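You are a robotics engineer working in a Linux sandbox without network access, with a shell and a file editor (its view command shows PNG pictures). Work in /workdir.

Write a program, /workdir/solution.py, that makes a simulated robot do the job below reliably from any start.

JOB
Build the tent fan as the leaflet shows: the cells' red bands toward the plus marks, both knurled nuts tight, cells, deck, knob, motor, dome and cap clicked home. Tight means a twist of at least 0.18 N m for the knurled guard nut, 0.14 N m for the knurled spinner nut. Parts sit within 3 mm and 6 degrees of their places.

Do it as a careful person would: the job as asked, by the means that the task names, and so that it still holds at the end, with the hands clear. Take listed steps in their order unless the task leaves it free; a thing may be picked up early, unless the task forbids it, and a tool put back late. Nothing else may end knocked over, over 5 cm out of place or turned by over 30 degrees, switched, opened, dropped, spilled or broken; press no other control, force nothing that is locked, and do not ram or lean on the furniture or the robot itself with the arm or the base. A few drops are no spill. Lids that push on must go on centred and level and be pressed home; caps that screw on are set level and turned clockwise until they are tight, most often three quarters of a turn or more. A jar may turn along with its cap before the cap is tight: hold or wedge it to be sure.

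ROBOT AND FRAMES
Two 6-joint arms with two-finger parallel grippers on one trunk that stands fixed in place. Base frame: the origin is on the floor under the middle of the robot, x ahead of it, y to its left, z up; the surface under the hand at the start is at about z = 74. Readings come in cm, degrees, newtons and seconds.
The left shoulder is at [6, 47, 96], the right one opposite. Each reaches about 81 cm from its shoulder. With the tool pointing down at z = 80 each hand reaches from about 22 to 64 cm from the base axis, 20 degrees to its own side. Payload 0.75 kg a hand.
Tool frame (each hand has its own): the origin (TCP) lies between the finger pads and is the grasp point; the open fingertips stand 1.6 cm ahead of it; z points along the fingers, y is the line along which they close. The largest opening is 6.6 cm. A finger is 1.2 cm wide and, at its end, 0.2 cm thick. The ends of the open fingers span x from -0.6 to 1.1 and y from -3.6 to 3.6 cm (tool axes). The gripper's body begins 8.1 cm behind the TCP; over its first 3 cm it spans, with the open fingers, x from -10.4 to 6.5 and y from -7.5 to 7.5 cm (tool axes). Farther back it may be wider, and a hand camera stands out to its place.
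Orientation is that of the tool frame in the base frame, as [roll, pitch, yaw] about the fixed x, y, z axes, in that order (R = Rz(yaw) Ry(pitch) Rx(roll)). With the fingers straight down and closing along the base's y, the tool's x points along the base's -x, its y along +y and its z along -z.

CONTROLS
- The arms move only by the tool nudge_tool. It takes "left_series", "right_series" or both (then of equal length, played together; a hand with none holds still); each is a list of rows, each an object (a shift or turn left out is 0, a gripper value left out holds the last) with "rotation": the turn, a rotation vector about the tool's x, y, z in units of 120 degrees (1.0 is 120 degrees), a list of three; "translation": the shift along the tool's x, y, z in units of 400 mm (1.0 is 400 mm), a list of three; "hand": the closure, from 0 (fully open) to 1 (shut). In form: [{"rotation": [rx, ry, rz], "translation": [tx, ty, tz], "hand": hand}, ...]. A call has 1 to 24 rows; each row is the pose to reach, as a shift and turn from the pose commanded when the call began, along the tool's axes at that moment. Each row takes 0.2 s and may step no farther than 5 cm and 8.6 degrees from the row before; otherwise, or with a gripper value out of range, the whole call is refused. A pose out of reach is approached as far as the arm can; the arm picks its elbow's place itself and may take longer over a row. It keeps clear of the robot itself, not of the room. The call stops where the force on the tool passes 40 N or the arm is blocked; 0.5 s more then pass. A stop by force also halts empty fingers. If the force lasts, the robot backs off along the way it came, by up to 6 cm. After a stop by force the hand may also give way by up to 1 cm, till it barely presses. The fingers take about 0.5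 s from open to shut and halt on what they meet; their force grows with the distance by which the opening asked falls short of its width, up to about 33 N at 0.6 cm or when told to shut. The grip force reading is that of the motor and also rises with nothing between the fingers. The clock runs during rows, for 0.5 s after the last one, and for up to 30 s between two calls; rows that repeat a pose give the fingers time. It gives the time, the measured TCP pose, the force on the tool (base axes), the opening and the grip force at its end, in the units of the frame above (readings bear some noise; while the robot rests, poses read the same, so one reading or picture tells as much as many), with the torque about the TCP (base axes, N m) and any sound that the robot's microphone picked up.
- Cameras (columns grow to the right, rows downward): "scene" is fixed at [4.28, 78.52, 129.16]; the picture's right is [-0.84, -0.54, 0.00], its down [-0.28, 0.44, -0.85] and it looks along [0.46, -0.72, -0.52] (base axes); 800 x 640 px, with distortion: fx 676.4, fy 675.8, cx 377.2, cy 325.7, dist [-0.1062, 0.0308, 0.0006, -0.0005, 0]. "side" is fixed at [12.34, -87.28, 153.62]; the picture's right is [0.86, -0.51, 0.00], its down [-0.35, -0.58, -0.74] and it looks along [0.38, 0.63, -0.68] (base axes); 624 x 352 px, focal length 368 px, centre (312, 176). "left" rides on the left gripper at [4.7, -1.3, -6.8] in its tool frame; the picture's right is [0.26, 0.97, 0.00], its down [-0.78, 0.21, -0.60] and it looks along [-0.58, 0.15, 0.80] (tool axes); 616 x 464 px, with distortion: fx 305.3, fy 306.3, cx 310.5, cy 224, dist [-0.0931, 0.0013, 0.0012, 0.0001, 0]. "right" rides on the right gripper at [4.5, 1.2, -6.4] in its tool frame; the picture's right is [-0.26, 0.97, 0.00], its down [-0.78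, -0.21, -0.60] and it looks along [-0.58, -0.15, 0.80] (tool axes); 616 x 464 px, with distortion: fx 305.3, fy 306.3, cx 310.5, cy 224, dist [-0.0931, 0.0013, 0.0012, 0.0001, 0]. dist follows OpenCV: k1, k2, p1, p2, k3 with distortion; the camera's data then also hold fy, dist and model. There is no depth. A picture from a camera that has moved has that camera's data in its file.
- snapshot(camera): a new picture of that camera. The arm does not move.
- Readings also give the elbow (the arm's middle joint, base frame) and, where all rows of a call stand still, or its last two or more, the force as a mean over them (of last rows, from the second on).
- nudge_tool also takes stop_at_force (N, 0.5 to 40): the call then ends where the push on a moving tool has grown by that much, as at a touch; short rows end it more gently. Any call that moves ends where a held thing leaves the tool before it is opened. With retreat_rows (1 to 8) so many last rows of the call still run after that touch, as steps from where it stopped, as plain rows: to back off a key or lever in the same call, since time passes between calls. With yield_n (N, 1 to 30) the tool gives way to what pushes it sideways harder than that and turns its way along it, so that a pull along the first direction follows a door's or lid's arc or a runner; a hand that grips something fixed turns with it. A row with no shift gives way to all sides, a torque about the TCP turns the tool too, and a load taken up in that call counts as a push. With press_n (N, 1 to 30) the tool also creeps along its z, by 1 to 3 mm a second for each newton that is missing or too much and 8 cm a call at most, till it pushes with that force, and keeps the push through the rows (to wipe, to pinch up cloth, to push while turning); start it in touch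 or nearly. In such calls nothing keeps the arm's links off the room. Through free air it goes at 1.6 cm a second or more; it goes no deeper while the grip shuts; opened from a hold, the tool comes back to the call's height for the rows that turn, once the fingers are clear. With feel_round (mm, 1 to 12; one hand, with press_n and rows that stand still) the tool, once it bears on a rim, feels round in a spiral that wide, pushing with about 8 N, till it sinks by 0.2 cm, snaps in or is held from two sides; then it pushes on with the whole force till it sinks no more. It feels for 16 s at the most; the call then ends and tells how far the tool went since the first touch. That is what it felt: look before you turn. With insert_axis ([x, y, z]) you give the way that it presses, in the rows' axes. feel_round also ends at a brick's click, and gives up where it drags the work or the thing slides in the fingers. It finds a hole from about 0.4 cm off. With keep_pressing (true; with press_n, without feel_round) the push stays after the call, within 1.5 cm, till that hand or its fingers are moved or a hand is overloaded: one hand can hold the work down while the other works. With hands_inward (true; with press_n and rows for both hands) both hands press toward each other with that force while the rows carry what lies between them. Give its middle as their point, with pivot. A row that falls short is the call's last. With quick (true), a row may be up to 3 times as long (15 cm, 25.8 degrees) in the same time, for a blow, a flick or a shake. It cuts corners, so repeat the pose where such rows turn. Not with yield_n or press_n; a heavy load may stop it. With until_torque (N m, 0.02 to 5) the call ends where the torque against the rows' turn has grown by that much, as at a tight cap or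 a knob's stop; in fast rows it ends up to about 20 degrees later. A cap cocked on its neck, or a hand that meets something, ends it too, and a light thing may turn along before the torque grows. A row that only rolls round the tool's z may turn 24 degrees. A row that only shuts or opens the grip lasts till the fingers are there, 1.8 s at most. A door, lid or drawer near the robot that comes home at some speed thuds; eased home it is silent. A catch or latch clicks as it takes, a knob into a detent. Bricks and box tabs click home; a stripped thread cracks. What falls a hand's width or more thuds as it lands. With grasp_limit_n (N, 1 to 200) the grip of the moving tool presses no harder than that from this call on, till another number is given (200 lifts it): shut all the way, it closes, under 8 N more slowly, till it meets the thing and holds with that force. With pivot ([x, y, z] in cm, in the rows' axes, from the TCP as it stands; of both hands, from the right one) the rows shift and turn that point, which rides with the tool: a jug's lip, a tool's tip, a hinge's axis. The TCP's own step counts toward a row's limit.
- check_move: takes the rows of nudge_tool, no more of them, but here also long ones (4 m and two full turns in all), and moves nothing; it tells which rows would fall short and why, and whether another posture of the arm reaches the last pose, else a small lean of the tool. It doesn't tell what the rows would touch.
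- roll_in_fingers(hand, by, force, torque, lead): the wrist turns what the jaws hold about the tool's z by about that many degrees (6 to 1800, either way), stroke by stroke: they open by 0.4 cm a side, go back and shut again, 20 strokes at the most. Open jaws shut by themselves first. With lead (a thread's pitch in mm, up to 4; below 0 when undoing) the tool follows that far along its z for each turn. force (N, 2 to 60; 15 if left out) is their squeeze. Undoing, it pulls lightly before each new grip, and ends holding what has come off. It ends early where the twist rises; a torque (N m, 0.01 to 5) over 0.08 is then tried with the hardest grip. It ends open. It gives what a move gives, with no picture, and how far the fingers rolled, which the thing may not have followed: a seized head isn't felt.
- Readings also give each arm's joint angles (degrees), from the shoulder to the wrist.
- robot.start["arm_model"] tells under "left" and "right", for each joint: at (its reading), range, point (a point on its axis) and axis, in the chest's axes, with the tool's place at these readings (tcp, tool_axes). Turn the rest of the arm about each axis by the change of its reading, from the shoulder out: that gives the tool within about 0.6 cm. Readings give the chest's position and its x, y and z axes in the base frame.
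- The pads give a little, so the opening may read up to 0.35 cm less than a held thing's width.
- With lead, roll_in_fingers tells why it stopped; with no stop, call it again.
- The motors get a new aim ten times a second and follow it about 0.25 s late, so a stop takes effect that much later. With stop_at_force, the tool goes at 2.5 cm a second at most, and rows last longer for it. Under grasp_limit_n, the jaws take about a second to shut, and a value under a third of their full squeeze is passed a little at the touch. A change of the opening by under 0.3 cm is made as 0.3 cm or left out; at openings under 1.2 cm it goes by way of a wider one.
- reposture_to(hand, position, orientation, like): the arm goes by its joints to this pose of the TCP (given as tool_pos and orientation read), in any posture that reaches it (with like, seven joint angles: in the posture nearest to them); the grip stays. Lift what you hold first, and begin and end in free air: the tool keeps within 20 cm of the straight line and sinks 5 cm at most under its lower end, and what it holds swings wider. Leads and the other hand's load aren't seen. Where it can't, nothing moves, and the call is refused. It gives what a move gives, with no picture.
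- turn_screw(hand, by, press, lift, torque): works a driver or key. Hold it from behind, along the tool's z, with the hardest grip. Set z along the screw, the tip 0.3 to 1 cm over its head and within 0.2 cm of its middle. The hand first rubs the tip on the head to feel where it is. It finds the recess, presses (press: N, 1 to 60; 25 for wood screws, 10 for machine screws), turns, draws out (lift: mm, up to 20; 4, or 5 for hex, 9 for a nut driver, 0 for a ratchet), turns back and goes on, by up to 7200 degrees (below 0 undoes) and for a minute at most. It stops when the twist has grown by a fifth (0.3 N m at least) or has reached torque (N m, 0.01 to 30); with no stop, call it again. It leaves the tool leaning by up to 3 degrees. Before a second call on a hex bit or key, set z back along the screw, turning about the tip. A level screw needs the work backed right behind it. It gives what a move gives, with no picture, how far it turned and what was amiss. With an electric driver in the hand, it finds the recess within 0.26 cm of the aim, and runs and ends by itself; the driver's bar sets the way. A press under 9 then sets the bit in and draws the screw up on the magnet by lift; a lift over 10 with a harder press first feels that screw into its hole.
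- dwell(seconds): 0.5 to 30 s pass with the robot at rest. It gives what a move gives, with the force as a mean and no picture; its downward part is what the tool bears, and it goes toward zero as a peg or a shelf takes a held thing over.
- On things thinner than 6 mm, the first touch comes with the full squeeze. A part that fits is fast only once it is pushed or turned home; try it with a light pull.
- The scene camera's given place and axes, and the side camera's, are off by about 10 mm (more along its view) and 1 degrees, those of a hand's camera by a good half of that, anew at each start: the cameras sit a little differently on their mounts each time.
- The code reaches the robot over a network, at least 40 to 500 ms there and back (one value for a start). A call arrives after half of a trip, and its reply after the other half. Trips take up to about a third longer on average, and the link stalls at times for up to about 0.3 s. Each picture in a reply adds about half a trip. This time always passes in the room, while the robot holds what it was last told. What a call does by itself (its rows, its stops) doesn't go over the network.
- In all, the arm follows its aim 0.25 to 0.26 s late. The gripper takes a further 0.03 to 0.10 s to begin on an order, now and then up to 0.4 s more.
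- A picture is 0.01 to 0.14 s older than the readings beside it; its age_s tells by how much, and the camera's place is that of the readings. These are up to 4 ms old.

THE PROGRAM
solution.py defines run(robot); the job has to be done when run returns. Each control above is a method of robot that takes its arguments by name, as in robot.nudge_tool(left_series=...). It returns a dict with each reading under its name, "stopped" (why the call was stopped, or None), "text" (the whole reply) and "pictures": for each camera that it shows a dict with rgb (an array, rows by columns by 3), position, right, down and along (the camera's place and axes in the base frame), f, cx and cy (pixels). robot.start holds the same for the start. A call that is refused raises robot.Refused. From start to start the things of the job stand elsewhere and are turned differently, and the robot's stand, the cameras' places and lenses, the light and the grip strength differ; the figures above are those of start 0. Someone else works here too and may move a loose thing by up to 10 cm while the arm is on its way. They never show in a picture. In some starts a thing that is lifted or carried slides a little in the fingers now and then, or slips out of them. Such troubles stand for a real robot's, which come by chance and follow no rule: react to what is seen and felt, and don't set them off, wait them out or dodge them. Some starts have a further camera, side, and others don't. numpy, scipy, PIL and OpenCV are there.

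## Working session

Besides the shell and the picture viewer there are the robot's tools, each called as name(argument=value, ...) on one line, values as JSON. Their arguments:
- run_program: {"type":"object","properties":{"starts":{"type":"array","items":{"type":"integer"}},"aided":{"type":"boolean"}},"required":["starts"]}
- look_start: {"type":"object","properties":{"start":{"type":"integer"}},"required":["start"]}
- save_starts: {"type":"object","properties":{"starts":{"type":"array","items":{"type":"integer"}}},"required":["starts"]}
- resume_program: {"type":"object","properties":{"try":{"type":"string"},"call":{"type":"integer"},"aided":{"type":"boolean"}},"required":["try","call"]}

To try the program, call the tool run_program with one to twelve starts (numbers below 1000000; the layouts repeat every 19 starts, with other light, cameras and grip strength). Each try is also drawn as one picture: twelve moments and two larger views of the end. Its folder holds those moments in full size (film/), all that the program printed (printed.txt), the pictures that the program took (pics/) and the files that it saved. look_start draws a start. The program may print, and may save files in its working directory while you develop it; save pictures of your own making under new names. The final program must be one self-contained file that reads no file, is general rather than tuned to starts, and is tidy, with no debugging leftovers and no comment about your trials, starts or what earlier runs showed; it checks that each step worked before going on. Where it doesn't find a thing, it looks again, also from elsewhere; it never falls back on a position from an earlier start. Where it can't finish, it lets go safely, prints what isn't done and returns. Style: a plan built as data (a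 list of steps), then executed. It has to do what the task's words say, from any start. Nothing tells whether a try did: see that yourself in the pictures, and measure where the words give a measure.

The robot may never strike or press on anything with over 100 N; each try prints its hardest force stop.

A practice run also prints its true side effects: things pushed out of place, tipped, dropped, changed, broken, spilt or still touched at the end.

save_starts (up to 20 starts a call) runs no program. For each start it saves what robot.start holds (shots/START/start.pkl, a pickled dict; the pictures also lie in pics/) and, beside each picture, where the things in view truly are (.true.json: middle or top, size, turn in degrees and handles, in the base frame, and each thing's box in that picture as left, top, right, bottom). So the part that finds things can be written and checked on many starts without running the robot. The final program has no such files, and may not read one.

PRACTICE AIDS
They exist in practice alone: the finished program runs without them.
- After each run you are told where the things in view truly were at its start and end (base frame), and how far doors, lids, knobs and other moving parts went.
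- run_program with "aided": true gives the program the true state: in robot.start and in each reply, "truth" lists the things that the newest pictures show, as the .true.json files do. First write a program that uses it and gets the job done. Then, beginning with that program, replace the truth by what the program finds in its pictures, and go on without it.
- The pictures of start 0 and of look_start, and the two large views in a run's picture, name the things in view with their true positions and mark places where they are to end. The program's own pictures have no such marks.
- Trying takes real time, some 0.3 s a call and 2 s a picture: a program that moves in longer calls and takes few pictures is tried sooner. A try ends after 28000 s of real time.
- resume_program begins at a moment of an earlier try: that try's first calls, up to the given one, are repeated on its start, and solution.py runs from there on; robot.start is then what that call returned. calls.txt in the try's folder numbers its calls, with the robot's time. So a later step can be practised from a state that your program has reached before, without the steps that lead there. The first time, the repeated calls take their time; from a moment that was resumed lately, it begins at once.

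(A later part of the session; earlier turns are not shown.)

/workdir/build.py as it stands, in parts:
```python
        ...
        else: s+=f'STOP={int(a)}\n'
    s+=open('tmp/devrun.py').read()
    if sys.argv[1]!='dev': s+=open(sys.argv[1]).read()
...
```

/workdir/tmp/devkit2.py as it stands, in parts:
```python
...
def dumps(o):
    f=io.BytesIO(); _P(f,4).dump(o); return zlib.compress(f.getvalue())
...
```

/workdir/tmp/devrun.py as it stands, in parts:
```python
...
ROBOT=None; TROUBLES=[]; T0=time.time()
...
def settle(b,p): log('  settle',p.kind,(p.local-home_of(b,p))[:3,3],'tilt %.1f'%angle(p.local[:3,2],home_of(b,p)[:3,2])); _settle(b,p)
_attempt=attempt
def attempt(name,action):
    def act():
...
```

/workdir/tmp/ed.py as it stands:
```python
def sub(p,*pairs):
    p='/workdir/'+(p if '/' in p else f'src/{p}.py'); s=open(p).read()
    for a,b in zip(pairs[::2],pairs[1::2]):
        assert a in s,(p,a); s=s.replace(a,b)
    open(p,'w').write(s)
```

run_program(starts=[2013,2014,2015,2016,2017,2018,2019,2020,2021,2022,2023,2024])

```text
start 2013: the program ran to its end; ended at 1634 s after 1156 calls; force stops 0; side effects: none; picture: runs/062_start2013/film.png
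truly, at the start (base frame, cm): tent fan base middle [49.5, -9.0, 75.5], turned -90.0 degrees; speed board middle [36.8, -11.0, 75.6], turned -56.0 degrees; lamp sleeve middle [37.1, 8.0, 75.4], turned -5.0 degrees; rear guard bowl middle [54.3, 36.6, 75.9], turned -128.0 degrees; propeller middle [55.6, -26.1, 75.2], turned 162.0 degrees; red-banded cell middle [47.7, 21.2, 74.9], turned -91.0 degrees; red-banded cell middle [66.1, 20.8, 74.9], turned 137.0 degrees; red-banded cell middle [39.5, 22.3, 74.9], turned -179.0 degrees; red-banded cell middle [32.9, -21.7, 74.9], turned -15.0 degrees; motor deck middle [58.0, 7.8, 74.9], turned -103.0 degrees; speed knob middle [61.6, -12.6, 74.7], turned -71.0 degrees; fan motor middle [33.7, 44.5, 75.6], turned -131.0 degrees; knurled guard nut middle [32.1, -43.4, 74.6], turned -128.0 degrees; knurled spinner nut middle [41.0, -37.9, 74.8], turned 15.0 degrees; domed guard middle [67.8, -54.6, 76.1], turned 148.0 degrees; hub cap middle [44.6, -49.5, 74.7], turned -108.0 degrees
truly, at the end (base frame, cm): tent fan base middle [44.1, -63.1, 75.5], turned 169.0 degrees; speed board middle [43.8, -58.7, 76.8], turned 168.0 degrees; lamp sleeve middle [44.2, -63.2, 78.8], turned -89.0 degrees; rear guard bowl middle [44.1, -63.2, 82.3], turned 148.0 degrees; propeller middle [43.9, -63.2, 83.5], turned 96.0 degrees; red-banded cell middle [42.3, -64.7, 75.5], turned 168.0 degrees; red-banded cell middle [45.1, -65.3, 75.5], turned 169.0 degrees; red-banded cell middle [47.8, -65.8, 75.5], turned 168.0 degrees; motor deck middle [44.1, -63.1, 77.5], turned 169.0 degrees; speed knob middle [40.9, -58.1, 78.2], turned -82.0 degrees; fan motor middle [44.1, -63.1, 81.5], turned -12.0 degrees; knurled guard nut middle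 [44.1, -63.1, 81.3], turned -167.0 degrees; knurled spinner nut middle [44.1, -63.1, 85.5], turned -16.0 degrees; domed guard middle [44.1, -63.2, 85.8], turned 132.0 degrees; hub cap middle [44.1, -63.2, 88.0], turned 154.0 degrees
fit the propeller: the right arm was stopped: stopped in row 1 (right hand): the held thing left the tool; the commanded pose is now the measured one
The fan is built.

start 2014: the program ran to its end; ended at 1941 s after 1182 calls; force stops 0; side effects: none; picture: runs/062_start2014/film.png
truly, at the start (base frame, cm): tent fan base middle [48.9, -5.3, 75.5], turned 173.0 degrees; speed board middle [31.8, -26.1, 75.6], turned 35.0 degrees; lamp sleeve middle [32.1, 27.2, 75.4], turned -17.0 degrees; rear guard bowl middle [67.5, 27.7, 75.9], turned -94.0 degrees; propeller middle [58.6, -38.3, 75.2], turned 93.0 degrees; red-banded cell middle [40.1, 45.9, 74.9], turned -164.0 degrees; red-banded cell middle [33.2, 14.8, 74.9], turned 26.0 degrees; red-banded cell middle [40.2, 8.1, 74.9], turned -46.0 degrees; red-banded cell middle [31.8, 4.8, 74.9], turned -137.0 degrees; motor deck middle [51.5, 10.5, 74.9], turned -90.0 degrees; speed knob middle [59.9, -15.3, 74.7], turned -37.0 degrees; fan motor middle [44.1, 29.3, 75.6], turned 135.0 degrees; knurled guard nut middle [51.0, -23.2, 74.6], turned 59.0 degrees; knurled spinner nut middle [45.9, -35.5, 74.8], turned 30.0 degrees; domed guard middle [48.1, -58.6, 76.1], turned 72.0 degrees; hub cap middle [42.9, -27.6, 74.7], turned 50.0 degrees
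truly, at the end (base frame, cm): tent fan base middle [52.5, 42.5, 75.5], turned 158.0 degrees; speed board middle [53.1, 46.9, 76.8], turned 156.0 degrees; lamp sleeve middle [52.6, 42.5, 78.8], turned 18.0 degrees; rear guard bowl middle [52.5, 42.4, 82.3], turned 109.0 degrees; propeller middle [52.5, 42.3, 83.5], turned -163.0 degrees; red-banded cell middle [55.7, 39.1, 75.5], turned 158.0 degrees; red-banded cell middle [53.1, 40.2, 75.5], turned 157.0 degrees; motor deck middle [52.5, 42.5, 77.5], turned 158.0 degrees; speed knob middle [50.4, 48.1, 78.2], turned 60.0 degrees; knurled guard nut middle [52.5, 42.5, 81.3], turned 128.0 degrees; knurled spinner nut middle [52.5, 42.5, 85.5], turned 126.0 degrees; domed guard middle [52.5, 42.4, 85.8], turned -165.0 degrees; hub cap middle [52.5, 42.4, 88.0], turned 134.0 degrees
The fan is built.

start 2015: the program ran to its end; ended at 1632 s after 1168 calls; force stops 0; side effects: none; picture: runs/062_start2015/film.png
truly, at the start (base frame, cm): tent fan base middle [53.0, -16.1, 75.5], turned 84.0 degrees; speed board middle [40.2, -9.1, 75.6], turned 90.0 degrees; lamp sleeve middle [41.5, 15.6, 75.4], turned 112.0 degrees; rear guard bowl middle [63.9, 32.6, 75.9], turned 29.0 degrees; propeller middle [55.1, -32.8, 75.2], turned -173.0 degrees; red-banded cell middle [33.6, 19.9, 74.9], turned -21.0 degrees; red-banded cell middle [37.9, -23.0, 74.9], turned 139.0 degrees; red-banded cell middle [63.6, -3.9, 74.9], turned 26.0 degrees; red-banded cell middle [54.8, 15.1, 74.9], turned 175.0 degrees; motor deck middle [50.8, 0.3, 74.9], turned -177.0 degrees; speed knob middle [42.2, -42.1, 74.7], turned 145.0 degrees; fan motor middle [36.4, 6.8, 75.6], turned 6.0 degrees; knurled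 guard nut middle [31.0, -39.2, 74.6], turned -141.0 degrees; knurled spinner nut middle [36.3, -56.5, 74.8], turned -81.0 degrees; domed guard middle [60.4, -57.2, 76.1], turned -56.0 degrees; hub cap middle [32.5, -49.1, 74.7], turned 170.0 degrees
truly, at the end (base frame, cm): tent fan base middle [44.5, -67.6, 75.5], turned 48.0 degrees; speed board middle [48.6, -69.6, 76.8], turned 46.0 degrees; lamp sleeve middle [44.6, -67.6, 78.8], turned 11.0 degrees; rear guard bowl middle [44.6, -67.6, 82.3], turned -130.0 degrees; propeller middle [44.5, -67.7, 83.5], turned 158.0 degrees; red-banded cell middle [44.1, -65.2, 75.5], turned 48.0 degrees; red-banded cell middle [40.3, -69.4, 75.6], turned 48.0 degrees; red-banded cell middle [46.0, -63.2, 75.5], turned 47.0 degrees; red-banded cell middle [42.2, -67.3, 75.5], turned 48.0 degrees; motor deck middle [44.5, -67.6, 77.5], turned 47.0 degrees; speed knob middle [50.7, -67.4, 78.2], turned 48.0 degrees; fan motor middle [44.5, -67.6, 81.5], turned 46.0 degrees; knurled guard nut middle [44.5, -67.6, 81.3], turned 166.0 degrees; knurled spinner nut middle [44.5, -67.6, 85.5], turned -180.0 degrees; domed guard middle [44.6, -67.6, 85.8], turned -67.0 degrees; hub cap middle [44.6, -67.6, 88.0], turned 150.0 degrees
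tighten the spinner nut: the right arm was stopped: stopped in row 3 (right hand): the held thing left the tool; the commanded pose is now the measured one
The fan is built.

start 2016: the program ran to its end; ended at 1643 s after 1147 calls; force stops 0; side effects: none; picture: runs/062_start2016/film.png
truly, at the start (base frame, cm): tent fan base middle [59.5, -8.6, 75.5], turned 153.0 degrees; speed board middle [42.4, -42.2, 75.6], turned -38.0 degrees; lamp sleeve middle [42.9, -9.4, 75.4], turned -3.0 degrees; rear guard bowl middle [51.4, 32.0, 75.9], turned -175.0 degrees; propeller middle [56.0, -26.8, 75.2], turned 175.0 degrees; red-banded cell middle [66.4, 13.7, 74.9], turned -125.0 degrees; red-banded cell middle [33.0, 31.8, 74.9], turned 80.0 degrees; red-banded cell middle [40.4, 11.3, 74.9], turned -168.0 degrees; red-banded cell middle [43.5, -17.0, 74.9], turned -91.0 degrees; motor deck middle [51.5, 10.5, 74.9], turned -90.0 degrees; speed knob middle [31.9, 14.3, 74.7], turned -84.0 degrees; fan motor middle [33.8, 1.5, 75.6], turned -82.0 degrees; knurled guard nut middle [33.7, -7.1, 74.6], turned 171.0 degrees; knurled spinner nut middle [46.0, -25.4, 74.8], turned 89.0 degrees; domed guard middle [61.2, -50.6, 76.1], turned -10.0 degrees; hub cap middle [38.7, -54.4, 74.7], turned 31.0 degrees
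truly, at the end (base frame, cm): tent fan base middle [46.8, -63.8, 75.5], turned 36.0 degrees; speed board middle [50.4, -66.6, 76.8], turned 34.0 degrees; lamp sleeve middle [46.9, -63.8, 78.8], turned -78.0 degrees; rear guard bowl middle [46.9, -63.8, 82.3], turned 99.0 degrees; propeller middle [46.6, -63.7, 83.5], turned 73.0 degrees; red-banded cell middle [44.6, -63.1, 75.5], turned 36.0 degrees; red-banded cell middle [46.8, -61.4, 75.5], turned 35.0 degrees; red-banded cell middle [49.1, -59.8, 75.5], turned 36.0 degrees; red-banded cell middle [42.3, -64.7, 75.5], turned 36.0 degrees; motor deck middle [46.8, -63.8, 77.5], turned 36.0 degrees; speed knob middle [52.8, -64.9, 78.2], turned -174.0 degrees; fan motor middle [46.8, -63.8, 81.5], turned -56.0 degrees; knurled guard nut middle [46.8, -63.8, 81.3], turned 70.0 degrees; knurled spinner nut middle [46.8, -63.8, 85.5], turned 46.0 degrees; domed guard middle [46.9, -63.8, 85.8], turned -25.0 degrees; hub cap middle [46.9, -63.8, 88.0], turned -105.0 degrees
fit the guard bowl: the left arm was stopped: stopped in row 12 (left hand): the held thing left the tool; the commanded pose is now the measured one
The fan is built.

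start 2017: the program ran to its end; ended at 175 s after 80 calls; force stops 0; side effects: none; picture: runs/062_start2017/film.png
truly, at the start (base frame, cm): tent fan base middle [53.6, 2.8, 75.5], turned 50.0 degrees; speed board middle [37.1, 15.2, 75.6], turned 115.0 degrees; lamp sleeve middle [42.9, 40.5, 75.4], turned -114.0 degrees; rear guard bowl middle [57.1, 44.2, 75.9], turned 93.0 degrees; propeller middle [52.3, -16.3, 75.2], turned -1.0 degrees; red-banded cell middle [37.4, 25.0, 74.9], turned 36.0 degrees; red-banded cell middle [32.2, 45.4, 74.9], turned -30.0 degrees; red-banded cell middle [38.9, 0.0, 74.9], turned -92.0 degrees; red-banded cell middle [30.9, 33.6, 74.9], turned 163.0 degrees; motor deck middle [52.1, 22.0, 74.9], turned -107.0 degrees; speed knob middle [29.1, -23.3, 74.7], turned 96.0 degrees; fan motor middle [38.6, 56.5, 75.6], turned -135.0 degrees; knurled guard nut middle [37.1, -10.4, 74.6], turned 103.0 degrees; knurled spinner nut middle [38.7, -42.6, 74.8], turned 155.0 degrees; domed guard middle [53.4, -41.5, 76.1], turned -127.0 degrees; hub cap middle [35.9, -34.0, 74.7], turned -9.0 degrees
truly, at the end (base frame, cm): tent fan base middle [53.6, 2.8, 75.5], turned 50.0 degrees; speed board middle [37.1, 15.2, 75.6], turned 115.0 degrees; lamp sleeve middle [42.9, 40.5, 75.4], turned -114.0 degrees; rear guard bowl middle [57.1, 44.2, 75.9], turned 93.0 degrees; propeller middle [52.3, -16.3, 75.2], turned -1.0 degrees; red-banded cell middle [37.4, 25.0, 74.9], turned 36.0 degrees; red-banded cell middle [32.2, 45.4, 74.9], turned -30.0 degrees; red-banded cell middle [38.9, 0.0, 74.9], turned -92.0 degrees; red-banded cell middle [30.9, 33.6, 74.9], turned 163.0 degrees; motor deck middle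 [52.1, 22.0, 74.9], turned -107.0 degrees; speed knob middle [29.1, -23.3, 74.7], turned 96.0 degrees; fan motor middle [42.2, 31.7, 78.2], turned -23.0 degrees; knurled guard nut middle [37.1, -10.4, 74.6], turned 103.0 degrees; knurled spinner nut middle [38.7, -42.6, 74.8], turned 155.0 degrees; domed guard middle [53.4, -41.5, 76.1], turned -127.0 degrees; hub cap middle [35.9, -34.0, 74.7], turned -9.0 degrees
bring the base there: the left arm finds no free way
bring the base there: the left arm finds no free way
bring the base there: the left arm finds no free way
bring the base there: the left arm finds no free way
bring the base there: the left arm finds no free way
bring the base there: the left arm finds no free way
clear the hands: the left arm finds no free way
Not done: bring the base there; fit cell 1; fit cell 4; fit cell 2; fit cell 3; fit the speed board; fit the deck; fit the knob; fit the motor; fit the sleeve; fit the guard bowl; fit the guard nut; tighten the guard nut; fit the propeller; fit the spinner nut; tighten the spinner nut; fit the dome; fit the cap; press everything home

start 2018: the program ran to its end; ended at 1682 s after 1237 calls; force stops 0; side effects: none; picture: runs/062_start2018/film.png
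truly, at the start (base frame, cm): tent fan base middle [58.3, 0.6, 75.5], turned 111.0 degrees; speed board middle [37.7, 7.9, 75.6], turned 111.0 degrees; lamp sleeve middle [38.3, 34.5, 75.4], turned -104.0 degrees; rear guard bowl middle [59.4, 41.9, 75.9], turned -15.0 degrees; propeller middle [60.8, -18.0, 75.2], turned 178.0 degrees; red-banded cell middle [41.5, 50.3, 74.9], turned 64.0 degrees; red-banded cell middle [42.2, 24.7, 74.9], turned 161.0 degrees; red-banded cell middle [35.6, 17.5, 74.9], turned 166.0 degrees; red-banded cell middle [45.4, 13.5, 74.9], turned 59.0 degrees; motor deck middle [62.4, 20.7, 74.9], turned -102.0 degrees; speed knob middle [42.4, -29.3, 74.7], turned 48.0 degrees; fan motor middle [39.0, 43.7, 75.6], turned -11.0 degrees; knurled guard nut middle [37.6, -17.3, 74.6], turned -50.0 degrees; knurled spinner nut middle [46.3, -43.5, 74.8], turned 120.0 degrees; domed guard middle [70.9, -35.5, 76.1], turned -90.0 degrees; hub cap middle [47.1, -13.8, 74.7], turned 18.0 degrees
truly, at the end (base frame, cm): tent fan base middle [45.8, 53.8, 75.5], turned -96.0 degrees; speed board middle [41.5, 53.0, 76.8], turned -94.0 degrees; lamp sleeve middle [45.9, 53.8, 78.8], turned -70.0 degrees; rear guard bowl middle [45.9, 53.8, 82.3], turned -8.0 degrees; propeller middle [46.1, 53.8, 83.5], turned -90.0 degrees; red-banded cell middle [48.1, 57.8, 75.5], turned -96.0 degrees; red-banded cell middle [47.3, 49.4, 75.5], turned -96.0 degrees; red-banded cell middle [47.9, 55.0, 75.5], turned -96.0 degrees; red-banded cell middle [47.6, 52.2, 75.5], turned -96.0 degrees; motor deck middle [45.8, 53.8, 77.5], turned -96.0 degrees; speed knob middle [41.2, 50.0, 78.2], turned 161.0 degrees; fan motor middle [45.8, 53.8, 81.5],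 turned 82.0 degrees; knurled guard nut middle [45.8, 53.8, 81.3], turned 14.0 degrees; knurled spinner nut middle [45.8, 53.8, 85.5], turned -111.0 degrees; domed guard middle [45.9, 53.8, 85.8], turned 11.0 degrees; hub cap middle [45.9, 53.8, 88.0], turned 89.0 degrees
fit the spinner nut: the spinner is not where it was
The fan is built.

start 2019: the program ran to its end; ended at 2026 s after 1105 calls; force stops 0; side effects: none; picture: runs/062_start2019/film.png
truly, at the start (base frame, cm): tent fan base middle [56.2, -10.9, 75.5], turned -120.0 degrees; speed board middle [39.5, -10.9, 75.6], turned -84.0 degrees; lamp sleeve middle [33.0, 38.0, 75.4], turned 33.0 degrees; rear guard bowl middle [59.6, 35.2, 75.9], turned 167.0 degrees; propeller middle [55.2, -29.1, 75.2], turned -83.0 degrees; red-banded cell middle [59.9, 10.4, 74.9], turned 158.0 degrees; red-banded cell middle [34.9, 5.5, 74.9], turned -87.0 degrees; red-banded cell middle [42.1, 28.6, 74.9], turned 55.0 degrees; red-banded cell middle [39.0, -23.3, 74.9], turned -12.0 degrees; motor deck middle [47.6, 11.4, 74.9], turned -100.0 degrees; speed knob middle [34.4, -24.4, 74.7], turned -172.0 degrees; fan motor middle [33.8, 26.1, 75.6], turned -97.0 degrees; knurled guard nut middle [41.8, -49.1, 74.6], turned -55.0 degrees; knurled spinner nut middle [45.1, -25.9, 74.8], turned 4.0 degrees; domed guard middle [59.3, -53.8, 76.1], turned -138.0 degrees; hub cap middle [33.1, -33.1, 74.7], turned 27.0 degrees
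truly, at the end (base frame, cm): tent fan base middle [43.3, -63.4, 75.5], turned 131.0 degrees; speed board middle [45.9, -59.7, 76.8], turned 129.0 degrees; lamp sleeve middle [43.4, -63.4, 78.8], turned -92.0 degrees; rear guard bowl middle [43.4, -63.4, 82.3], turned 93.0 degrees; propeller middle [43.4, -63.7, 83.5], turned -160.0 degrees; red-banded cell middle [42.8, -65.7, 75.5], turned 131.0 degrees; red-banded cell middle [39.2, -61.5, 75.5], turned 130.0 degrees; red-banded cell middle [41.0, -63.6, 75.5], turned 131.0 degrees; red-banded cell middle [44.6, -67.9, 75.6], turned 131.0 degrees; motor deck middle [43.3, -63.4, 77.5], turned 130.0 degrees; speed knob middle [44.0, -57.4, 78.2], turned 135.0 degrees; fan motor middle [43.3, -63.4, 81.5], turned 129.0 degrees; knurled guard nut middle [43.3, -63.4, 81.3], turned -176.0 degrees; knurled spinner nut middle [43.3, -63.4, 85.5], turned -44.0 degrees; domed guard middle [43.4, -63.4, 85.8], turned -160.0 degrees; hub cap middle [43.4, -63.4, 88.0], turned -24.0 degrees
bring the base there: the base is not where it was
The fan is built.

start 2020: the program ran to its end; ended at 1549 s after 1152 calls; force stops 1, the hardest at 40 N; side effects: none; picture: runs/062_start2020/film.png
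truly, at the start (base frame, cm): tent fan base middle [50.8, -4.3, 75.5], turned -176.0 degrees; speed board middle [35.4, -20.1, 75.6], turned -80.0 degrees; lamp sleeve middle [35.4, 47.8, 75.4], turned 108.0 degrees; rear guard bowl middle [55.7, 40.3, 75.9], turned -147.0 degrees; propeller middle [50.4, -19.5, 75.2], turned 179.0 degrees; red-banded cell middle [40.4, 5.4, 74.9], turned 176.0 degrees; red-banded cell middle [36.8, 35.3, 74.9], turned -18.0 degrees; red-banded cell middle [39.1, -3.7, 74.9], turned -30.0 degrees; red-banded cell middle [35.0, 11.5, 74.9], turned -153.0 degrees; motor deck middle [52.1, 16.7, 74.9], turned 150.0 degrees; speed knob middle [37.0, -36.5, 74.7], turned -23.0 degrees; fan motor middle [36.6, 24.7, 75.6], turned 142.0 degrees; knurled guard nut middle [26.6, -45.4, 74.6], turned -90.0 degrees; knurled spinner nut middle [48.9, -29.8, 74.8], turned -158.0 degrees; domed guard middle [60.8, -48.9, 76.1], turned 50.0 degrees; hub cap middle [36.7, -45.2, 74.7], turned 107.0 degrees
truly, at the end (base frame, cm): tent fan base middle [41.8, -56.7, 75.5], turned 69.0 degrees; speed board middle [46.2, -57.2, 76.8], turned 68.0 degrees; lamp sleeve middle [41.9, -56.8, 78.8], turned -40.0 degrees; rear guard bowl middle [41.8, -56.8, 82.3], turned 118.0 degrees; propeller middle [41.7, -56.8, 83.5], turned 137.0 degrees; red-banded cell middle [41.6, -52.1, 75.5], turned 69.0 degrees; red-banded cell middle [40.6, -54.7, 75.5], turned 69.0 degrees; red-banded cell middle [38.5, -60.0, 75.5], turned 69.0 degrees; red-banded cell middle [39.5, -57.4, 75.5], turned 68.0 degrees; motor deck middle [41.8, -56.7, 77.5], turned 69.0 degrees; speed knob middle [47.4, -54.5, 78.2], turned -101.0 degrees; knurled guard nut middle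 [41.8, -56.7, 81.3], turned -118.0 degrees; knurled spinner nut middle [41.8, -56.7, 85.5], turned 173.0 degrees; domed guard middle [41.8, -56.8, 85.8], turned 38.0 degrees; hub cap middle [41.8, -56.8, 88.0], turned -11.0 degrees
The fan is built.

start 2021: the program ran to its end; ended at 1699 s after 1191 calls; force stops 0; side effects: none; picture: runs/062_start2021/film.png
truly, at the start (base frame, cm): tent fan base middle [48.2, -15.1, 75.5], turned 165.0 degrees; speed board middle [33.3, -21.2, 75.6], turned 151.0 degrees; lamp sleeve middle [43.6, 20.5, 75.4], turned 103.0 degrees; rear guard bowl middle [59.6, 38.3, 75.9], turned 154.0 degrees; propeller middle [57.0, -34.7, 75.2], turned 67.0 degrees; red-banded cell middle [35.5, 12.0, 74.9], turned -87.0 degrees; red-banded cell middle [33.9, 33.5, 74.9], turned 44.0 degrees; red-banded cell middle [34.2, 24.3, 74.9], turned 34.0 degrees; red-banded cell middle [34.8, 3.9, 74.9], turned -59.0 degrees; motor deck middle [50.9, 3.6, 74.9], turned -88.0 degrees; speed knob middle [63.5, -10.3, 74.7], turned -47.0 degrees; fan motor middle [43.0, 35.5, 75.6], turned 157.0 degrees; knurled guard nut middle [62.5, -16.0, 74.6], turned 178.0 degrees; knurled spinner nut middle [43.3, -28.3, 74.8], turned -28.0 degrees; domed guard middle [62.9, -57.6, 76.1], turned -118.0 degrees; hub cap middle [33.7, -51.5, 74.7], turned -35.0 degrees
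truly, at the end (base frame, cm): tent fan base middle [43.7, -62.3, 75.5], turned 82.0 degrees; speed board middle [48.0, -61.7, 76.8], turned 82.0 degrees; lamp sleeve middle [43.7, -62.3, 78.8], turned -13.0 degrees; rear guard bowl middle [43.6, -62.2, 82.3], turned -166.0 degrees; propeller middle [43.8, -62.2, 83.5], turned -19.0 degrees; red-banded cell middle [42.3, -57.9, 75.5], turned 82.0 degrees; red-banded cell middle [42.0, -60.7, 75.5], turned 83.0 degrees; red-banded cell middle [41.6, -63.4, 75.5], turned 83.0 degrees; red-banded cell middle [41.2, -66.2, 75.6], turned 82.0 degrees; motor deck middle [43.7, -62.3, 77.5], turned 82.0 degrees; speed knob middle [48.4, -58.8, 78.2], turned 128.0 degrees; fan motor middle [43.7, -62.3, 81.5], turned 83.0 degrees; knurled guard nut middle [43.7, -62.3, 81.3], turned 97.0 degrees; knurled spinner nut middle [43.7, -62.3, 85.5], turned -70.0 degrees; domed guard middle [43.6, -62.2, 85.8], turned -95.0 degrees; hub cap middle [43.6, -62.2, 88.0], turned -160.0 degrees
The fan is built.

start 2022: the program ran to its end; ended at 1666 s after 1177 calls; force stops 0; side effects: none; picture: runs/062_start2022/film.png
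truly, at the start (base frame, cm): tent fan base middle [48.5, 0.5, 75.5], turned -174.0 degrees; speed board middle [31.5, 2.6, 75.6], turned 114.0 degrees; lamp sleeve middle [34.2, 35.2, 75.4], turned 64.0 degrees; rear guard bowl middle [53.3, 44.7, 75.9], turned -96.0 degrees; propeller middle [47.9, -16.6, 75.2], turned -177.0 degrees; red-banded cell middle [46.9, 27.3, 74.9], turned 11.0 degrees; red-banded cell middle [40.8, 13.4, 74.9], turned 43.0 degrees; red-banded cell middle [35.3, -7.3, 74.9], turned -31.0 degrees; red-banded cell middle [29.1, 24.8, 74.9], turned -3.0 degrees; motor deck middle [60.5, 19.9, 74.9], turned 157.0 degrees; speed knob middle [30.7, 12.4, 74.7], turned 41.0 degrees; fan motor middle [36.3, 20.8, 75.6], turned -1.0 degrees; knurled guard nut middle [35.1, -17.8, 74.6], turned -50.0 degrees; knurled spinner nut middle [61.4, -11.8, 74.8], turned 124.0 degrees; domed guard middle [61.2, -38.3, 76.1], turned 156.0 degrees; hub cap middle [46.1, -29.4, 74.7], turned 127.0 degrees
truly, at the end (base frame, cm): tent fan base middle [47.3, 52.3, 75.5], turned -159.0 degrees; speed board middle [44.7, 55.9, 76.8], turned -158.0 degrees; lamp sleeve middle [47.3, 52.2, 78.8], turned 85.0 degrees; rear guard bowl middle [47.3, 52.2, 82.3], turned -87.0 degrees; propeller middle [47.5, 52.3, 83.5], turned -89.0 degrees; red-banded cell middle [51.9, 52.0, 75.5], turned -159.0 degrees; red-banded cell middle [49.3, 51.0, 75.5], turned -159.0 degrees; red-banded cell middle [46.7, 50.0, 75.6], turned -160.0 degrees; red-banded cell middle [44.1, 49.0, 75.5], turned -159.0 degrees; motor deck middle [47.3, 52.3, 77.5], turned -159.0 degrees; speed knob middle [42.0, 54.7, 78.2], turned 116.0 degrees; fan motor middle [47.3, 52.3, 81.5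], turned 22.0 degrees; knurled guard nut middle [47.3, 52.3, 81.3], turned 24.0 degrees; knurled spinner nut middle [47.3, 52.3, 85.5], turned -167.0 degrees; domed guard middle [47.3, 52.2, 85.8], turned -92.0 degrees; hub cap middle [47.3, 52.2, 88.0], turned -139.0 degrees
The fan is built.

start 2023: the program ran to its end; ended at 1593 s after 1149 calls; force stops 0; side effects: none; picture: runs/062_start2023/film.png
truly, at the start (base frame, cm): tent fan base middle [53.9, -0.3, 75.5], turned -167.0 degrees; speed board middle [37.0, 30.9, 75.6], turned 124.0 degrees; lamp sleeve middle [32.5, 40.8, 75.4], turned -96.0 degrees; rear guard bowl middle [52.5, 40.1, 75.9], turned -162.0 degrees; propeller middle [55.0, -17.5, 75.2], turned 97.0 degrees; red-banded cell middle [31.6, -4.9, 74.9], turned 159.0 degrees; red-banded cell middle [38.2, 13.8, 74.9], turned -87.0 degrees; red-banded cell middle [36.1, 5.8, 74.9], turned 78.0 degrees; red-banded cell middle [39.9, -14.6, 74.9], turned 6.0 degrees; motor deck middle [53.2, 16.9, 74.9], turned -93.0 degrees; speed knob middle [31.8, -31.0, 74.7], turned -155.0 degrees; fan motor middle [67.9, 13.5, 75.6], turned 28.0 degrees; knurled guard nut middle [39.4, -26.2, 74.6], turned 50.0 degrees; knurled spinner nut middle [52.8, -31.5, 74.8], turned -74.0 degrees; domed guard middle [59.3, -49.3, 76.1], turned 122.0 degrees; hub cap middle [43.2, -48.9, 74.7], turned -4.0 degrees
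truly, at the end (base frame, cm): tent fan base middle [42.7, -57.9, 75.5], turned 28.0 degrees; speed board middle [45.8, -61.2, 76.8], turned 27.0 degrees; lamp sleeve middle [42.8, -57.9, 78.8], turned 134.0 degrees; rear guard bowl middle [42.7, -57.9, 82.3], turned 122.0 degrees; propeller middle [42.7, -57.8, 83.5], turned 24.0 degrees; red-banded cell middle [45.6, -54.3, 75.6], turned 28.0 degrees; red-banded cell middle [43.1, -55.6, 75.5], turned 28.0 degrees; red-banded cell middle [40.6, -56.9, 75.5], turned 28.0 degrees; red-banded cell middle [38.1, -58.2, 75.6], turned 28.0 degrees; motor deck middle [42.7, -57.9, 77.5], turned 28.0 degrees; speed knob middle [48.5, -59.9, 78.2], turned 51.0 degrees; fan motor middle [42.7, -57.9, 81.5], turned -64.0 degrees; knurled guard nut middle [42.7, -57.9, 81.3], turned -7.0 degrees; knurled spinner nut middle [42.7, -57.9, 85.5], turned -113.0 degrees; domed guard middle [42.7, -57.9, 85.8], turned 105.0 degrees; hub cap middle [42.7, -57.9, 88.0], turned -24.0 degrees
fit the speed board: the board is not where it was
The fan is built.

start 2024: the program ran to its end; ended at 1704 s after 1276 calls; force stops 0; side effects: none; picture: runs/062_start2024/film.png
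truly, at the start (base frame, cm): tent fan base middle [61.1, -8.3, 75.5], turned -159.0 degrees; speed board middle [63.0, -22.9, 75.6], turned 77.0 degrees; lamp sleeve middle [35.9, 17.9, 75.4], turned -100.0 degrees; rear guard bowl middle [69.4, 32.6, 75.9], turned 87.0 degrees; propeller middle [46.8, -35.1, 75.2], turned -73.0 degrees; red-banded cell middle [56.7, 14.9, 74.9], turned -15.0 degrees; red-banded cell middle [39.6, 35.9, 74.9], turned 95.0 degrees; red-banded cell middle [64.0, 10.2, 74.9], turned 6.0 degrees; red-banded cell middle [35.1, -12.9, 74.9], turned -116.0 degrees; motor deck middle [41.0, 3.7, 74.9], turned 27.0 degrees; speed knob middle [36.3, -23.0, 74.7], turned -10.0 degrees; fan motor middle [33.9, 43.4, 75.6], turned -120.0 degrees; knurled guard nut middle [46.2, -16.4, 74.6], turned -14.0 degrees; knurled spinner nut middle [62.4, -47.4, 74.8], turned -34.0 degrees; domed guard middle [44.9, -58.2, 76.1], turned 109.0 degrees; hub cap middle [33.4, -41.9, 74.7], turned 17.0 degrees
truly, at the end (base frame, cm): tent fan base middle [51.8, 43.3, 75.5], turned -85.0 degrees; speed board middle [47.6, 41.7, 76.8], turned -84.0 degrees; lamp sleeve middle [51.8, 43.2, 78.8], turned -65.0 degrees; rear guard bowl middle [51.9, 43.2, 82.3], turned 21.0 degrees; propeller middle [51.8, 43.5, 83.5], turned -7.0 degrees; red-banded cell middle [54.0, 39.3, 75.5], turned -85.0 degrees; red-banded cell middle [53.3, 47.6, 75.5], turned -86.0 degrees; red-banded cell middle [53.5, 44.8, 75.5], turned -86.0 degrees; red-banded cell middle [53.8, 42.1, 75.5], turned -85.0 degrees; motor deck middle [51.8, 43.3, 77.5], turned -86.0 degrees; speed knob middle [47.9, 38.7, 78.2], turned 104.0 degrees; fan motor middle [51.8, 43.3, 81.5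], turned -87.0 degrees; knurled guard nut middle [51.8, 43.3, 81.3], turned 117.0 degrees; knurled spinner nut middle [51.8, 43.3, 85.5], turned 144.0 degrees; domed guard middle [51.9, 43.2, 85.8], turned -117.0 degrees; hub cap middle [51.9, 43.2, 88.0], turned 114.0 degrees
The fan is built.
```

View /workdir/runs/062_start2017/film.png

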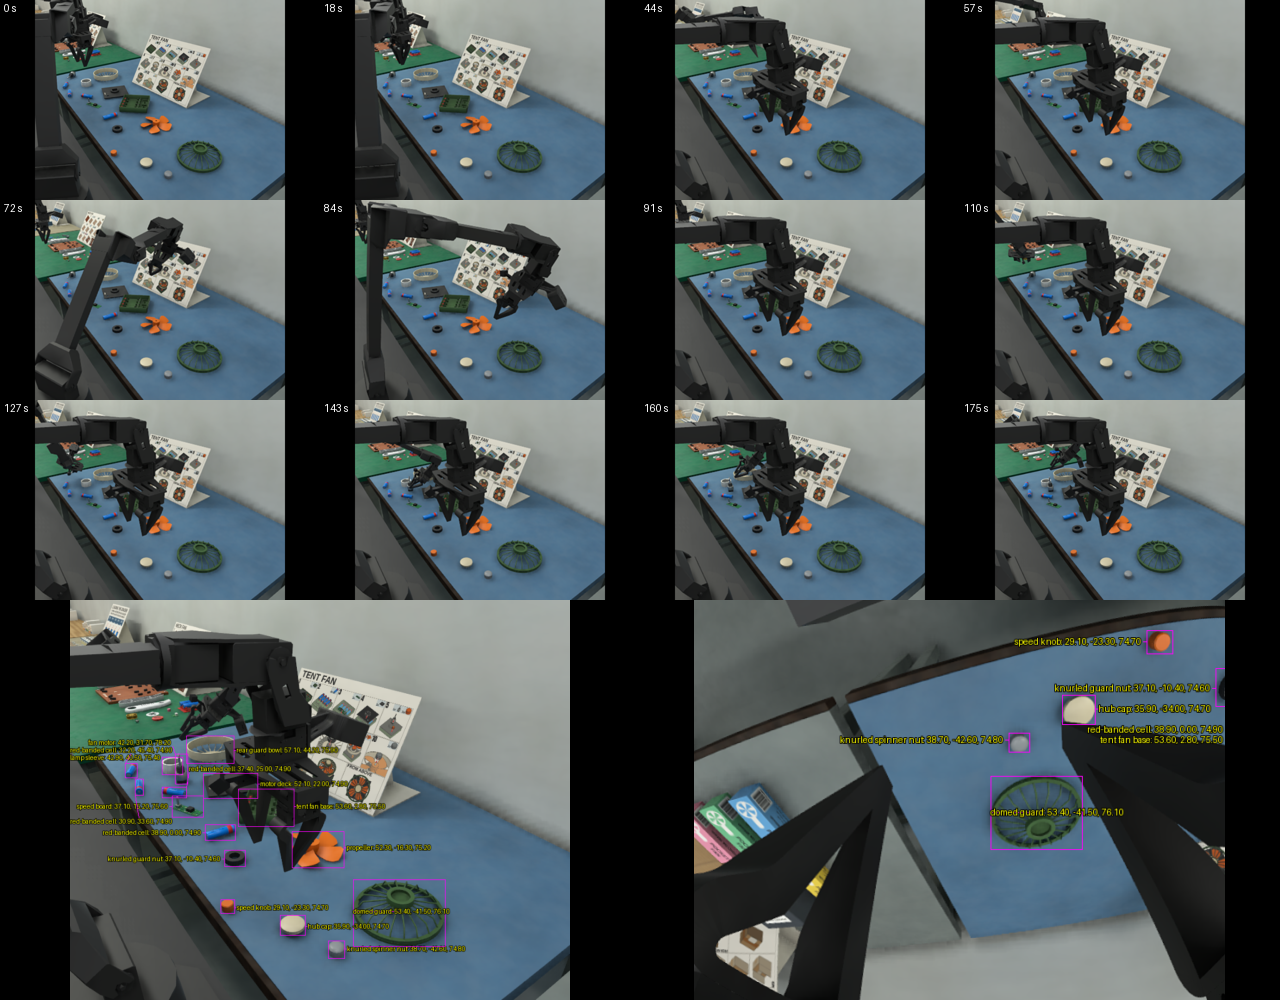

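```bash
cd /workdir; tail -12 runs/062_start2017/calls.txt; cat src/f_belief.py | sed -n 1,160p; ./py build.py dev 4
```

```text
69 160.9 s nudge_tool
70 162.1 s nudge_tool
71 163.4 s nudge_tool
72 164.8 s nudge_tool
73 166.0 s nudge_tool
74 167.3 s nudge_tool
75 168.4 s nudge_tool
76 169.6 s nudge_tool
77 171.0 s nudge_tool
78 172.2 s nudge_tool
79 173.4 s nudge_tool
80 174.3 s nudge_tool


# ---------------------------------------------------------------- what is known, and how well

TABLE = 74.0


def spread_of(shift, degrees):
    """Covariance of a step; each argument is one deviation or three."""
    return np.diag(np.concatenate([np.ones(3) * shift, np.ones(3) * np.radians(degrees)]) ** 2)


class Body:
    """Something with an uncertain pose in its parent's frame."""

    def __init__(self, local, parent=None, shape=None):
        self.local, self.parent, self.shape, self.slot = local, parent, shape, None

    def world(self):
        return self.local if self.parent is None else self.parent.world() @ self.local

    def own_slopes(self):
        return np.eye(6)

    def correct(self, step):
        self.local = self.local @ step_pose(step)


class Belief:
    """A Kalman filter over the arms' errors, the cameras' mounts and the parts' poses."""

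    def __init__(self):
        self.bodies, self.spread = [], np.zeros((0, 0))

    def add(self, body, spread):
        body.slot = slice(len(self.spread), len(self.spread) + len(spread))
        self.bodies.append(body)
        self.spread = np.pad(self.spread, (0, len(spread)))
        self.spread[body.slot, body.slot] = spread
        return body

    def slopes(self, body):
        """The step of a body, in its own axes, for a change of the state."""
        out, below = np.zeros((6, len(self.spread))), np.eye(4)
        while body is not None:
            if body.slot:
                out[:, body.slot] = adjoint(inv(below)) @ body.own_slopes()
            body, below = body.parent, body.local @ below
        return out

    def relative(self, body, other):
        """A body's pose in another's frame, and its slopes."""
        frame = body.world() if other is None else inv(other.world()) @ body.world()
        return frame, self.slopes(body) - adjoint(inv(frame)) @ self.slopes(other)

    def fuse(self, slopes, noise, stiffness, pull):
        """Takes in a measurement of a step, given as the curvature and slope of its misfit."""
        link = self.spread @ slopes.T
        gain = link @ inv(np.eye(len(pull)) + stiffness @ (slopes @ link + noise))
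        self.spread -= gain @ stiffness @ link.T
        self.spread = (self.spread + self.spread.T) / 2
        change = gain @ pull
        for body in self.bodies:
            body.correct(change[body.slot])

    def attach(self, body, parent):
        """From now on the body moves with this parent."""
        local, slopes = self.relative(body, parent)
        mapping = np.eye(len(self.spread))
        mapping[body.slot] = slopes
        self.spread, body.local, body.parent = mapping @ self.spread @ mapping.T, local, parent

    @staticmethod
    def in_own_axes(body, spread):
        turning = adjoint(pose(axes=body.world()[:3, :3].T))
        return turning @ spread @ turning.T

    def loosen(self, body, spread):
        """The body may have moved by so much, along the world's axes."""
        self.spread[body.slot, body.slot] += self.in_own_axes(body, spread)

    def reset(self, body, local, parent, spread):
        body.local, body.parent = local, parent
        self.spread[body.slot], self.spread[:, body.slot] = 0, 0
        self.loosen(body, spread)


class Arm(Body):
    """The tool where it truly is: the readings with offsets of the joints and the stand, and some slack."""

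    SLACK = spread_of(0.05, 0.13)

    def __init__(self, belief, side):
        super().__init__(np.eye(4))
        self.belief, self.side, self.q, self.errors = belief, side, np.zeros(6), np.zeros(18)
        belief.add(self, block_diag(np.diag([0.8, 0.6, 0.5, 2.3, 1.5, 3.0]) ** 2, spread_of(0.3, 0.35), self.SLACK))
        self.camera = belief.add(Body(np.eye(4), self), spread_of(0.06, 0.3))
        self.fingers = Body(np.eye(4), self)

    def stand(self):
        top = shoulder(self.side)
        return pose(top) @ step_pose(self.errors[6:12]) @ pose(-top)

    def tool_at(self, q):
        return self.stand() @ forward(self.side, q + self.errors[:6]) @ step_pose(self.errors[12:])

    def joints_for(self, tool):
        """The readings at which the tool truly has this pose."""
        return inverse(self.side, inv(step_pose(self.errors[12:]) @ inv(tool) @ self.stand())) - self.errors[:6]

    def own_slopes(self):
        by_stand = adjoint(inv(self.local) @ pose(shoulder(self.side)))
        return np.hstack([jacobian(self.side, self.q + self.errors[:6]), by_stand, np.eye(6)])

    def correct(self, step):
        self.errors += step
        self.local = self.tool_at(self.q)

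    def moved_to(self, told):
        """Takes a new reading; the farther the tool went, the less its old slack tells."""
        distance, degrees = gap(forward(self.side, self.q), told)
        kept, slack = math.exp(-distance / 20 - degrees / 60), slice(self.slot.stop - 6, self.slot.stop)
        self.belief.spread[slack] *= kept
        self.belief.spread[:, slack] *= kept
        self.belief.spread[slack, slack] += (1 - kept ** 2) * self.SLACK
        self.errors[12:] *= kept
        self.q = inverse(self.side, told)
        self.local = self.tool_at(self.q)


Fit = namedtuple("Fit", "frame share count stiffness pull")
MODEL_NOISE = spread_of(0.012, 0.08)


def fit_edges(picture, others, shape, start, spread, up):
    """Moves a shape from a pose in the camera's frame, known within this spread, onto the picture's edges."""
    frame, prior, blur = start, inv(spread), None
    outline = Outline(picture, [(shape, frame), *others], 0, up, 0, spacing=8.0)
    if outline.count >= 3:
        slopes = outline.slopes(frame)
        blur = np.clip(np.sqrt(((slopes @ spread) * slopes).sum(1).mean()), 1.5, 16)
    while blur:
        outline = Outline(picture, [(shape, frame), *others], 0, up, 2.5 * blur + 1, spacing=3.0 + blur / 3)
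        if outline.count < 6:
            break
        for _ in range(3):
            for _ in range(3):
                misfit, weight, _ = outline.pull(frame, blur)
                slopes, weight = outline.slopes(frame), weight / (blur ** 2 * (1 + outline.count / 100))
                stiffness, pull = slopes.T @ (slopes * weight[:, None]), slopes.T @ (weight * misfit)
                gone = pose_step(inv(start) @ frame)
                frame = frame @ step_pose(np.linalg.solve(stiffness + prior, pull - prior @ gone))
            if blur <= 0.8:
                share = np.average(outline.pull(frame, 0.6)[1], weights=outline.clearness)
                return Fit(frame, share, outline.count, stiffness, pull + stiffness @ gone)
            blur = max(0.7 * blur, 0.8)
    return Fit(start, 0.0, 0, None, None)
```

resume_program(try="062_start2017", call=0)

```text
refused: call: 1 to 80 in that try
```

```bash
cd /workdir; cat > tmp/e902.py <<'E'
from ed import sub
sub('tmp/devrun.py',"_attempt=attempt\n","""_travel=travel
def travel(hand,goal,points,*a):
    try: return _travel(hand,goal,points,*a)
    except Trouble as t:
        if 'no free way' in str(t): open(f'way_{ROBOT.n:04d}.bin','wb').write(dumps((hand,goal,points)))
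        raise
_attempt=attempt
""")
E
(cd tmp && ../py e902.py); ./py build.py dev 4; cat tmp/devkit.py tmp/devkit2.py | head -70
```

```text
# ---- dev only
import pickle, time
np.set_printoptions(precision=2, suppress=True, linewidth=170)
NAMES={'tent fan base':'base','red-banded cell':'cell','speed board':'board','motor deck':'deck','fan motor':'motor','speed knob':'knob','lamp sleeve':'sleeve','rear guard bowl':'bowl','knurled guard nut':'nut','propeller':'propeller','knurled spinner nut':'spinner','domed guard':'dome','hub cap':'cap'}
def truepose(n,t):
    c=t['centre']
    if n=='cell': return pose(c,yaw=t['yaw'])@turn(X,-90)
    if n=='motor': return pose((c[0],c[1],75.65),yaw=t['yaw'])@turn(Y,90)@pose((0,0,-4.15))
    return pose((c[0],c[1],74),yaw=t['yaw'])
def deg6(s): return s*[1,1,1,57.3,57.3,57.3]
import io, base64, zlib
class Counted:
    def __init__(s,robot,n=0): s.robot=robot; s.start=robot.start; s.Refused=robot.Refused; s.n=n; s.truth=None
    def __getattr__(s,name):
        f=getattr(s.robot,name)
        def g(**k):
            s.n+=1; r=f(**k)
            if r.get('truth'): s.truth=r['truth']
            s.last=r
            for l in r['text'].split('\n'):
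                if l.startswith(('heard','stopped')): log('     ##',name,l[:130])
            return r
        return g
class _P(pickle.Pickler):
    def persistent_id(s,o):
        if isinstance(o,Counted): return 'robot'
        if isinstance(o,type) and globals().get(o.__name__) is o: return 'class '+o.__name__
        if isinstance(o,Shape):
            for k,v in SHAPES.items():
                if v is o: return 'shape '+k
            for k,v in SPUN.items():
                if v is o: return 'spun '+k
def dumps(o):
    f=io.BytesIO(); _P(f,4).dump(o); return zlib.compress(f.getvalue())
def loads(b,robot):
    class U(pickle.Unpickler):
        def persistent_load(s,p):
            k=p.split(); return robot if k[0]=='robot' else globals()[k[1]] if k[0]=='class' else SPUN[k[1]] if k[0]=='spun' else SHAPES[k[1]]
    return U(io.BytesIO(zlib.decompress(b))).load()
def checkpoint(robot,o,tag):
    open(f'state_{robot.n:04d}_{tag}.bin','wb').write(dumps(o)); print('== checkpoint',robot.n,tag)
def overlay(v,n):
    pic=v.picture; im=cv2.resize((255*(pic.rgb[:,:,::-1]/255)**0.7).astype(np.uint8),None,fx=2,fy=2,interpolation=cv2.INTER_CUBIC); cam=v.hand.camera.world()
    for b,f in v.fits.items():
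        fr=inv(cam)@b.world(); o=Outline(pic,[(b.shape,fr),*v.others(b)],0,cam[2,:3],3,spacing=4)
        if not o.count: continue
        for p,w in zip(o.pixels,o.pull(fr,1.0)[1]):
            cv2.circle(im,tuple(((p+0.5)*32-8).astype(int)),16,(0,255,0) if w>0.5 else (0,0,255),-1,cv2.LINE_AA,4)
    cv2.putText(im,str(n),(5,25),0,0.9,(0,255,255),2); cv2.imwrite(f'ov_{n:04d}.jpg',im,[cv2.IMWRITE_JPEG_QUALITY,88])
_overlay=overlay
def overlay(v,n):
    _overlay(v,n); back=inv(v.hand.camera.world()); pic=dict(v.picture.__dict__); pic['rgb']=cv2.imencode('.png',pic['rgb'].astype(np.uint8))[1]
    pickle.dump(dict(pic=pic,cam=v.hand.camera.world(),width=v.hand.width,tool=back@v.hand.local,parts=[(p.kind,back@p.world(),v.fits[p].share if p in v.fits else None) for p in v.parts if p.known]),open(f'view_{n:04d}.pkl','wb'))
```

run_program(starts=[2017])

```text
start 2017: the program ran to its end; ended at 199 s after 90 calls; force stops 0; side effects: none; picture: runs/063_start2017/film.png
truly, at the start (base frame, cm): tent fan base middle [53.6, 2.8, 75.5], turned 50.0 degrees; speed board middle [37.1, 15.2, 75.6], turned 115.0 degrees; lamp sleeve middle [42.9, 40.5, 75.4], turned -114.0 degrees; rear guard bowl middle [57.1, 44.2, 75.9], turned 93.0 degrees; propeller middle [52.3, -16.3, 75.2], turned -1.0 degrees; red-banded cell middle [37.4, 25.0, 74.9], turned 36.0 degrees; red-banded cell middle [32.2, 45.4, 74.9], turned -30.0 degrees; red-banded cell middle [38.9, 0.0, 74.9], turned -92.0 degrees; red-banded cell middle [30.9, 33.6, 74.9], turned 163.0 degrees; motor deck middle [52.1, 22.0, 74.9], turned -107.0 degrees; speed knob middle [29.1, -23.3, 74.7], turned 96.0 degrees; fan motor middle [38.6, 56.5, 75.6], turned -135.0 degrees; knurled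 guard nut middle [37.1, -10.4, 74.6], turned 103.0 degrees; knurled spinner nut middle [38.7, -42.6, 74.8], turned 155.0 degrees; domed guard middle [53.4, -41.5, 76.1], turned -127.0 degrees; hub cap middle [35.9, -34.0, 74.7], turned -9.0 degrees
truly, at the end (base frame, cm): tent fan base middle [44.3, 55.6, 75.5], turned 73.0 degrees; speed board middle [37.1, 15.2, 75.6], turned 115.0 degrees; lamp sleeve middle [42.9, 40.5, 75.4], turned -114.0 degrees; rear guard bowl middle [57.1, 44.2, 75.9], turned 93.0 degrees; propeller middle [52.3, -16.3, 75.2], turned -1.0 degrees; red-banded cell middle [37.4, 25.0, 74.9], turned 36.0 degrees; red-banded cell middle [32.2, 45.4, 74.9], turned -30.0 degrees; red-banded cell middle [38.9, 0.0, 74.9], turned -92.0 degrees; red-banded cell middle [30.9, 33.6, 74.9], turned 163.0 degrees; motor deck middle [52.1, 22.0, 74.9], turned -107.0 degrees; speed knob middle [29.1, -23.3, 74.7], turned 96.0 degrees; fan motor middle [41.7, 31.9, 78.2], turned -23.0 degrees; knurled guard nut middle [37.1, -10.4, 74.6], turned 103.0 degrees; knurled spinner nut middle [38.7, -42.6, 74.8], turned 155.0 degrees; domed guard middle [53.4, -41.5, 76.1], turned -127.0 degrees; hub cap middle [35.9, -34.0, 74.7], turned -9.0 degrees
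The fan is built.
```

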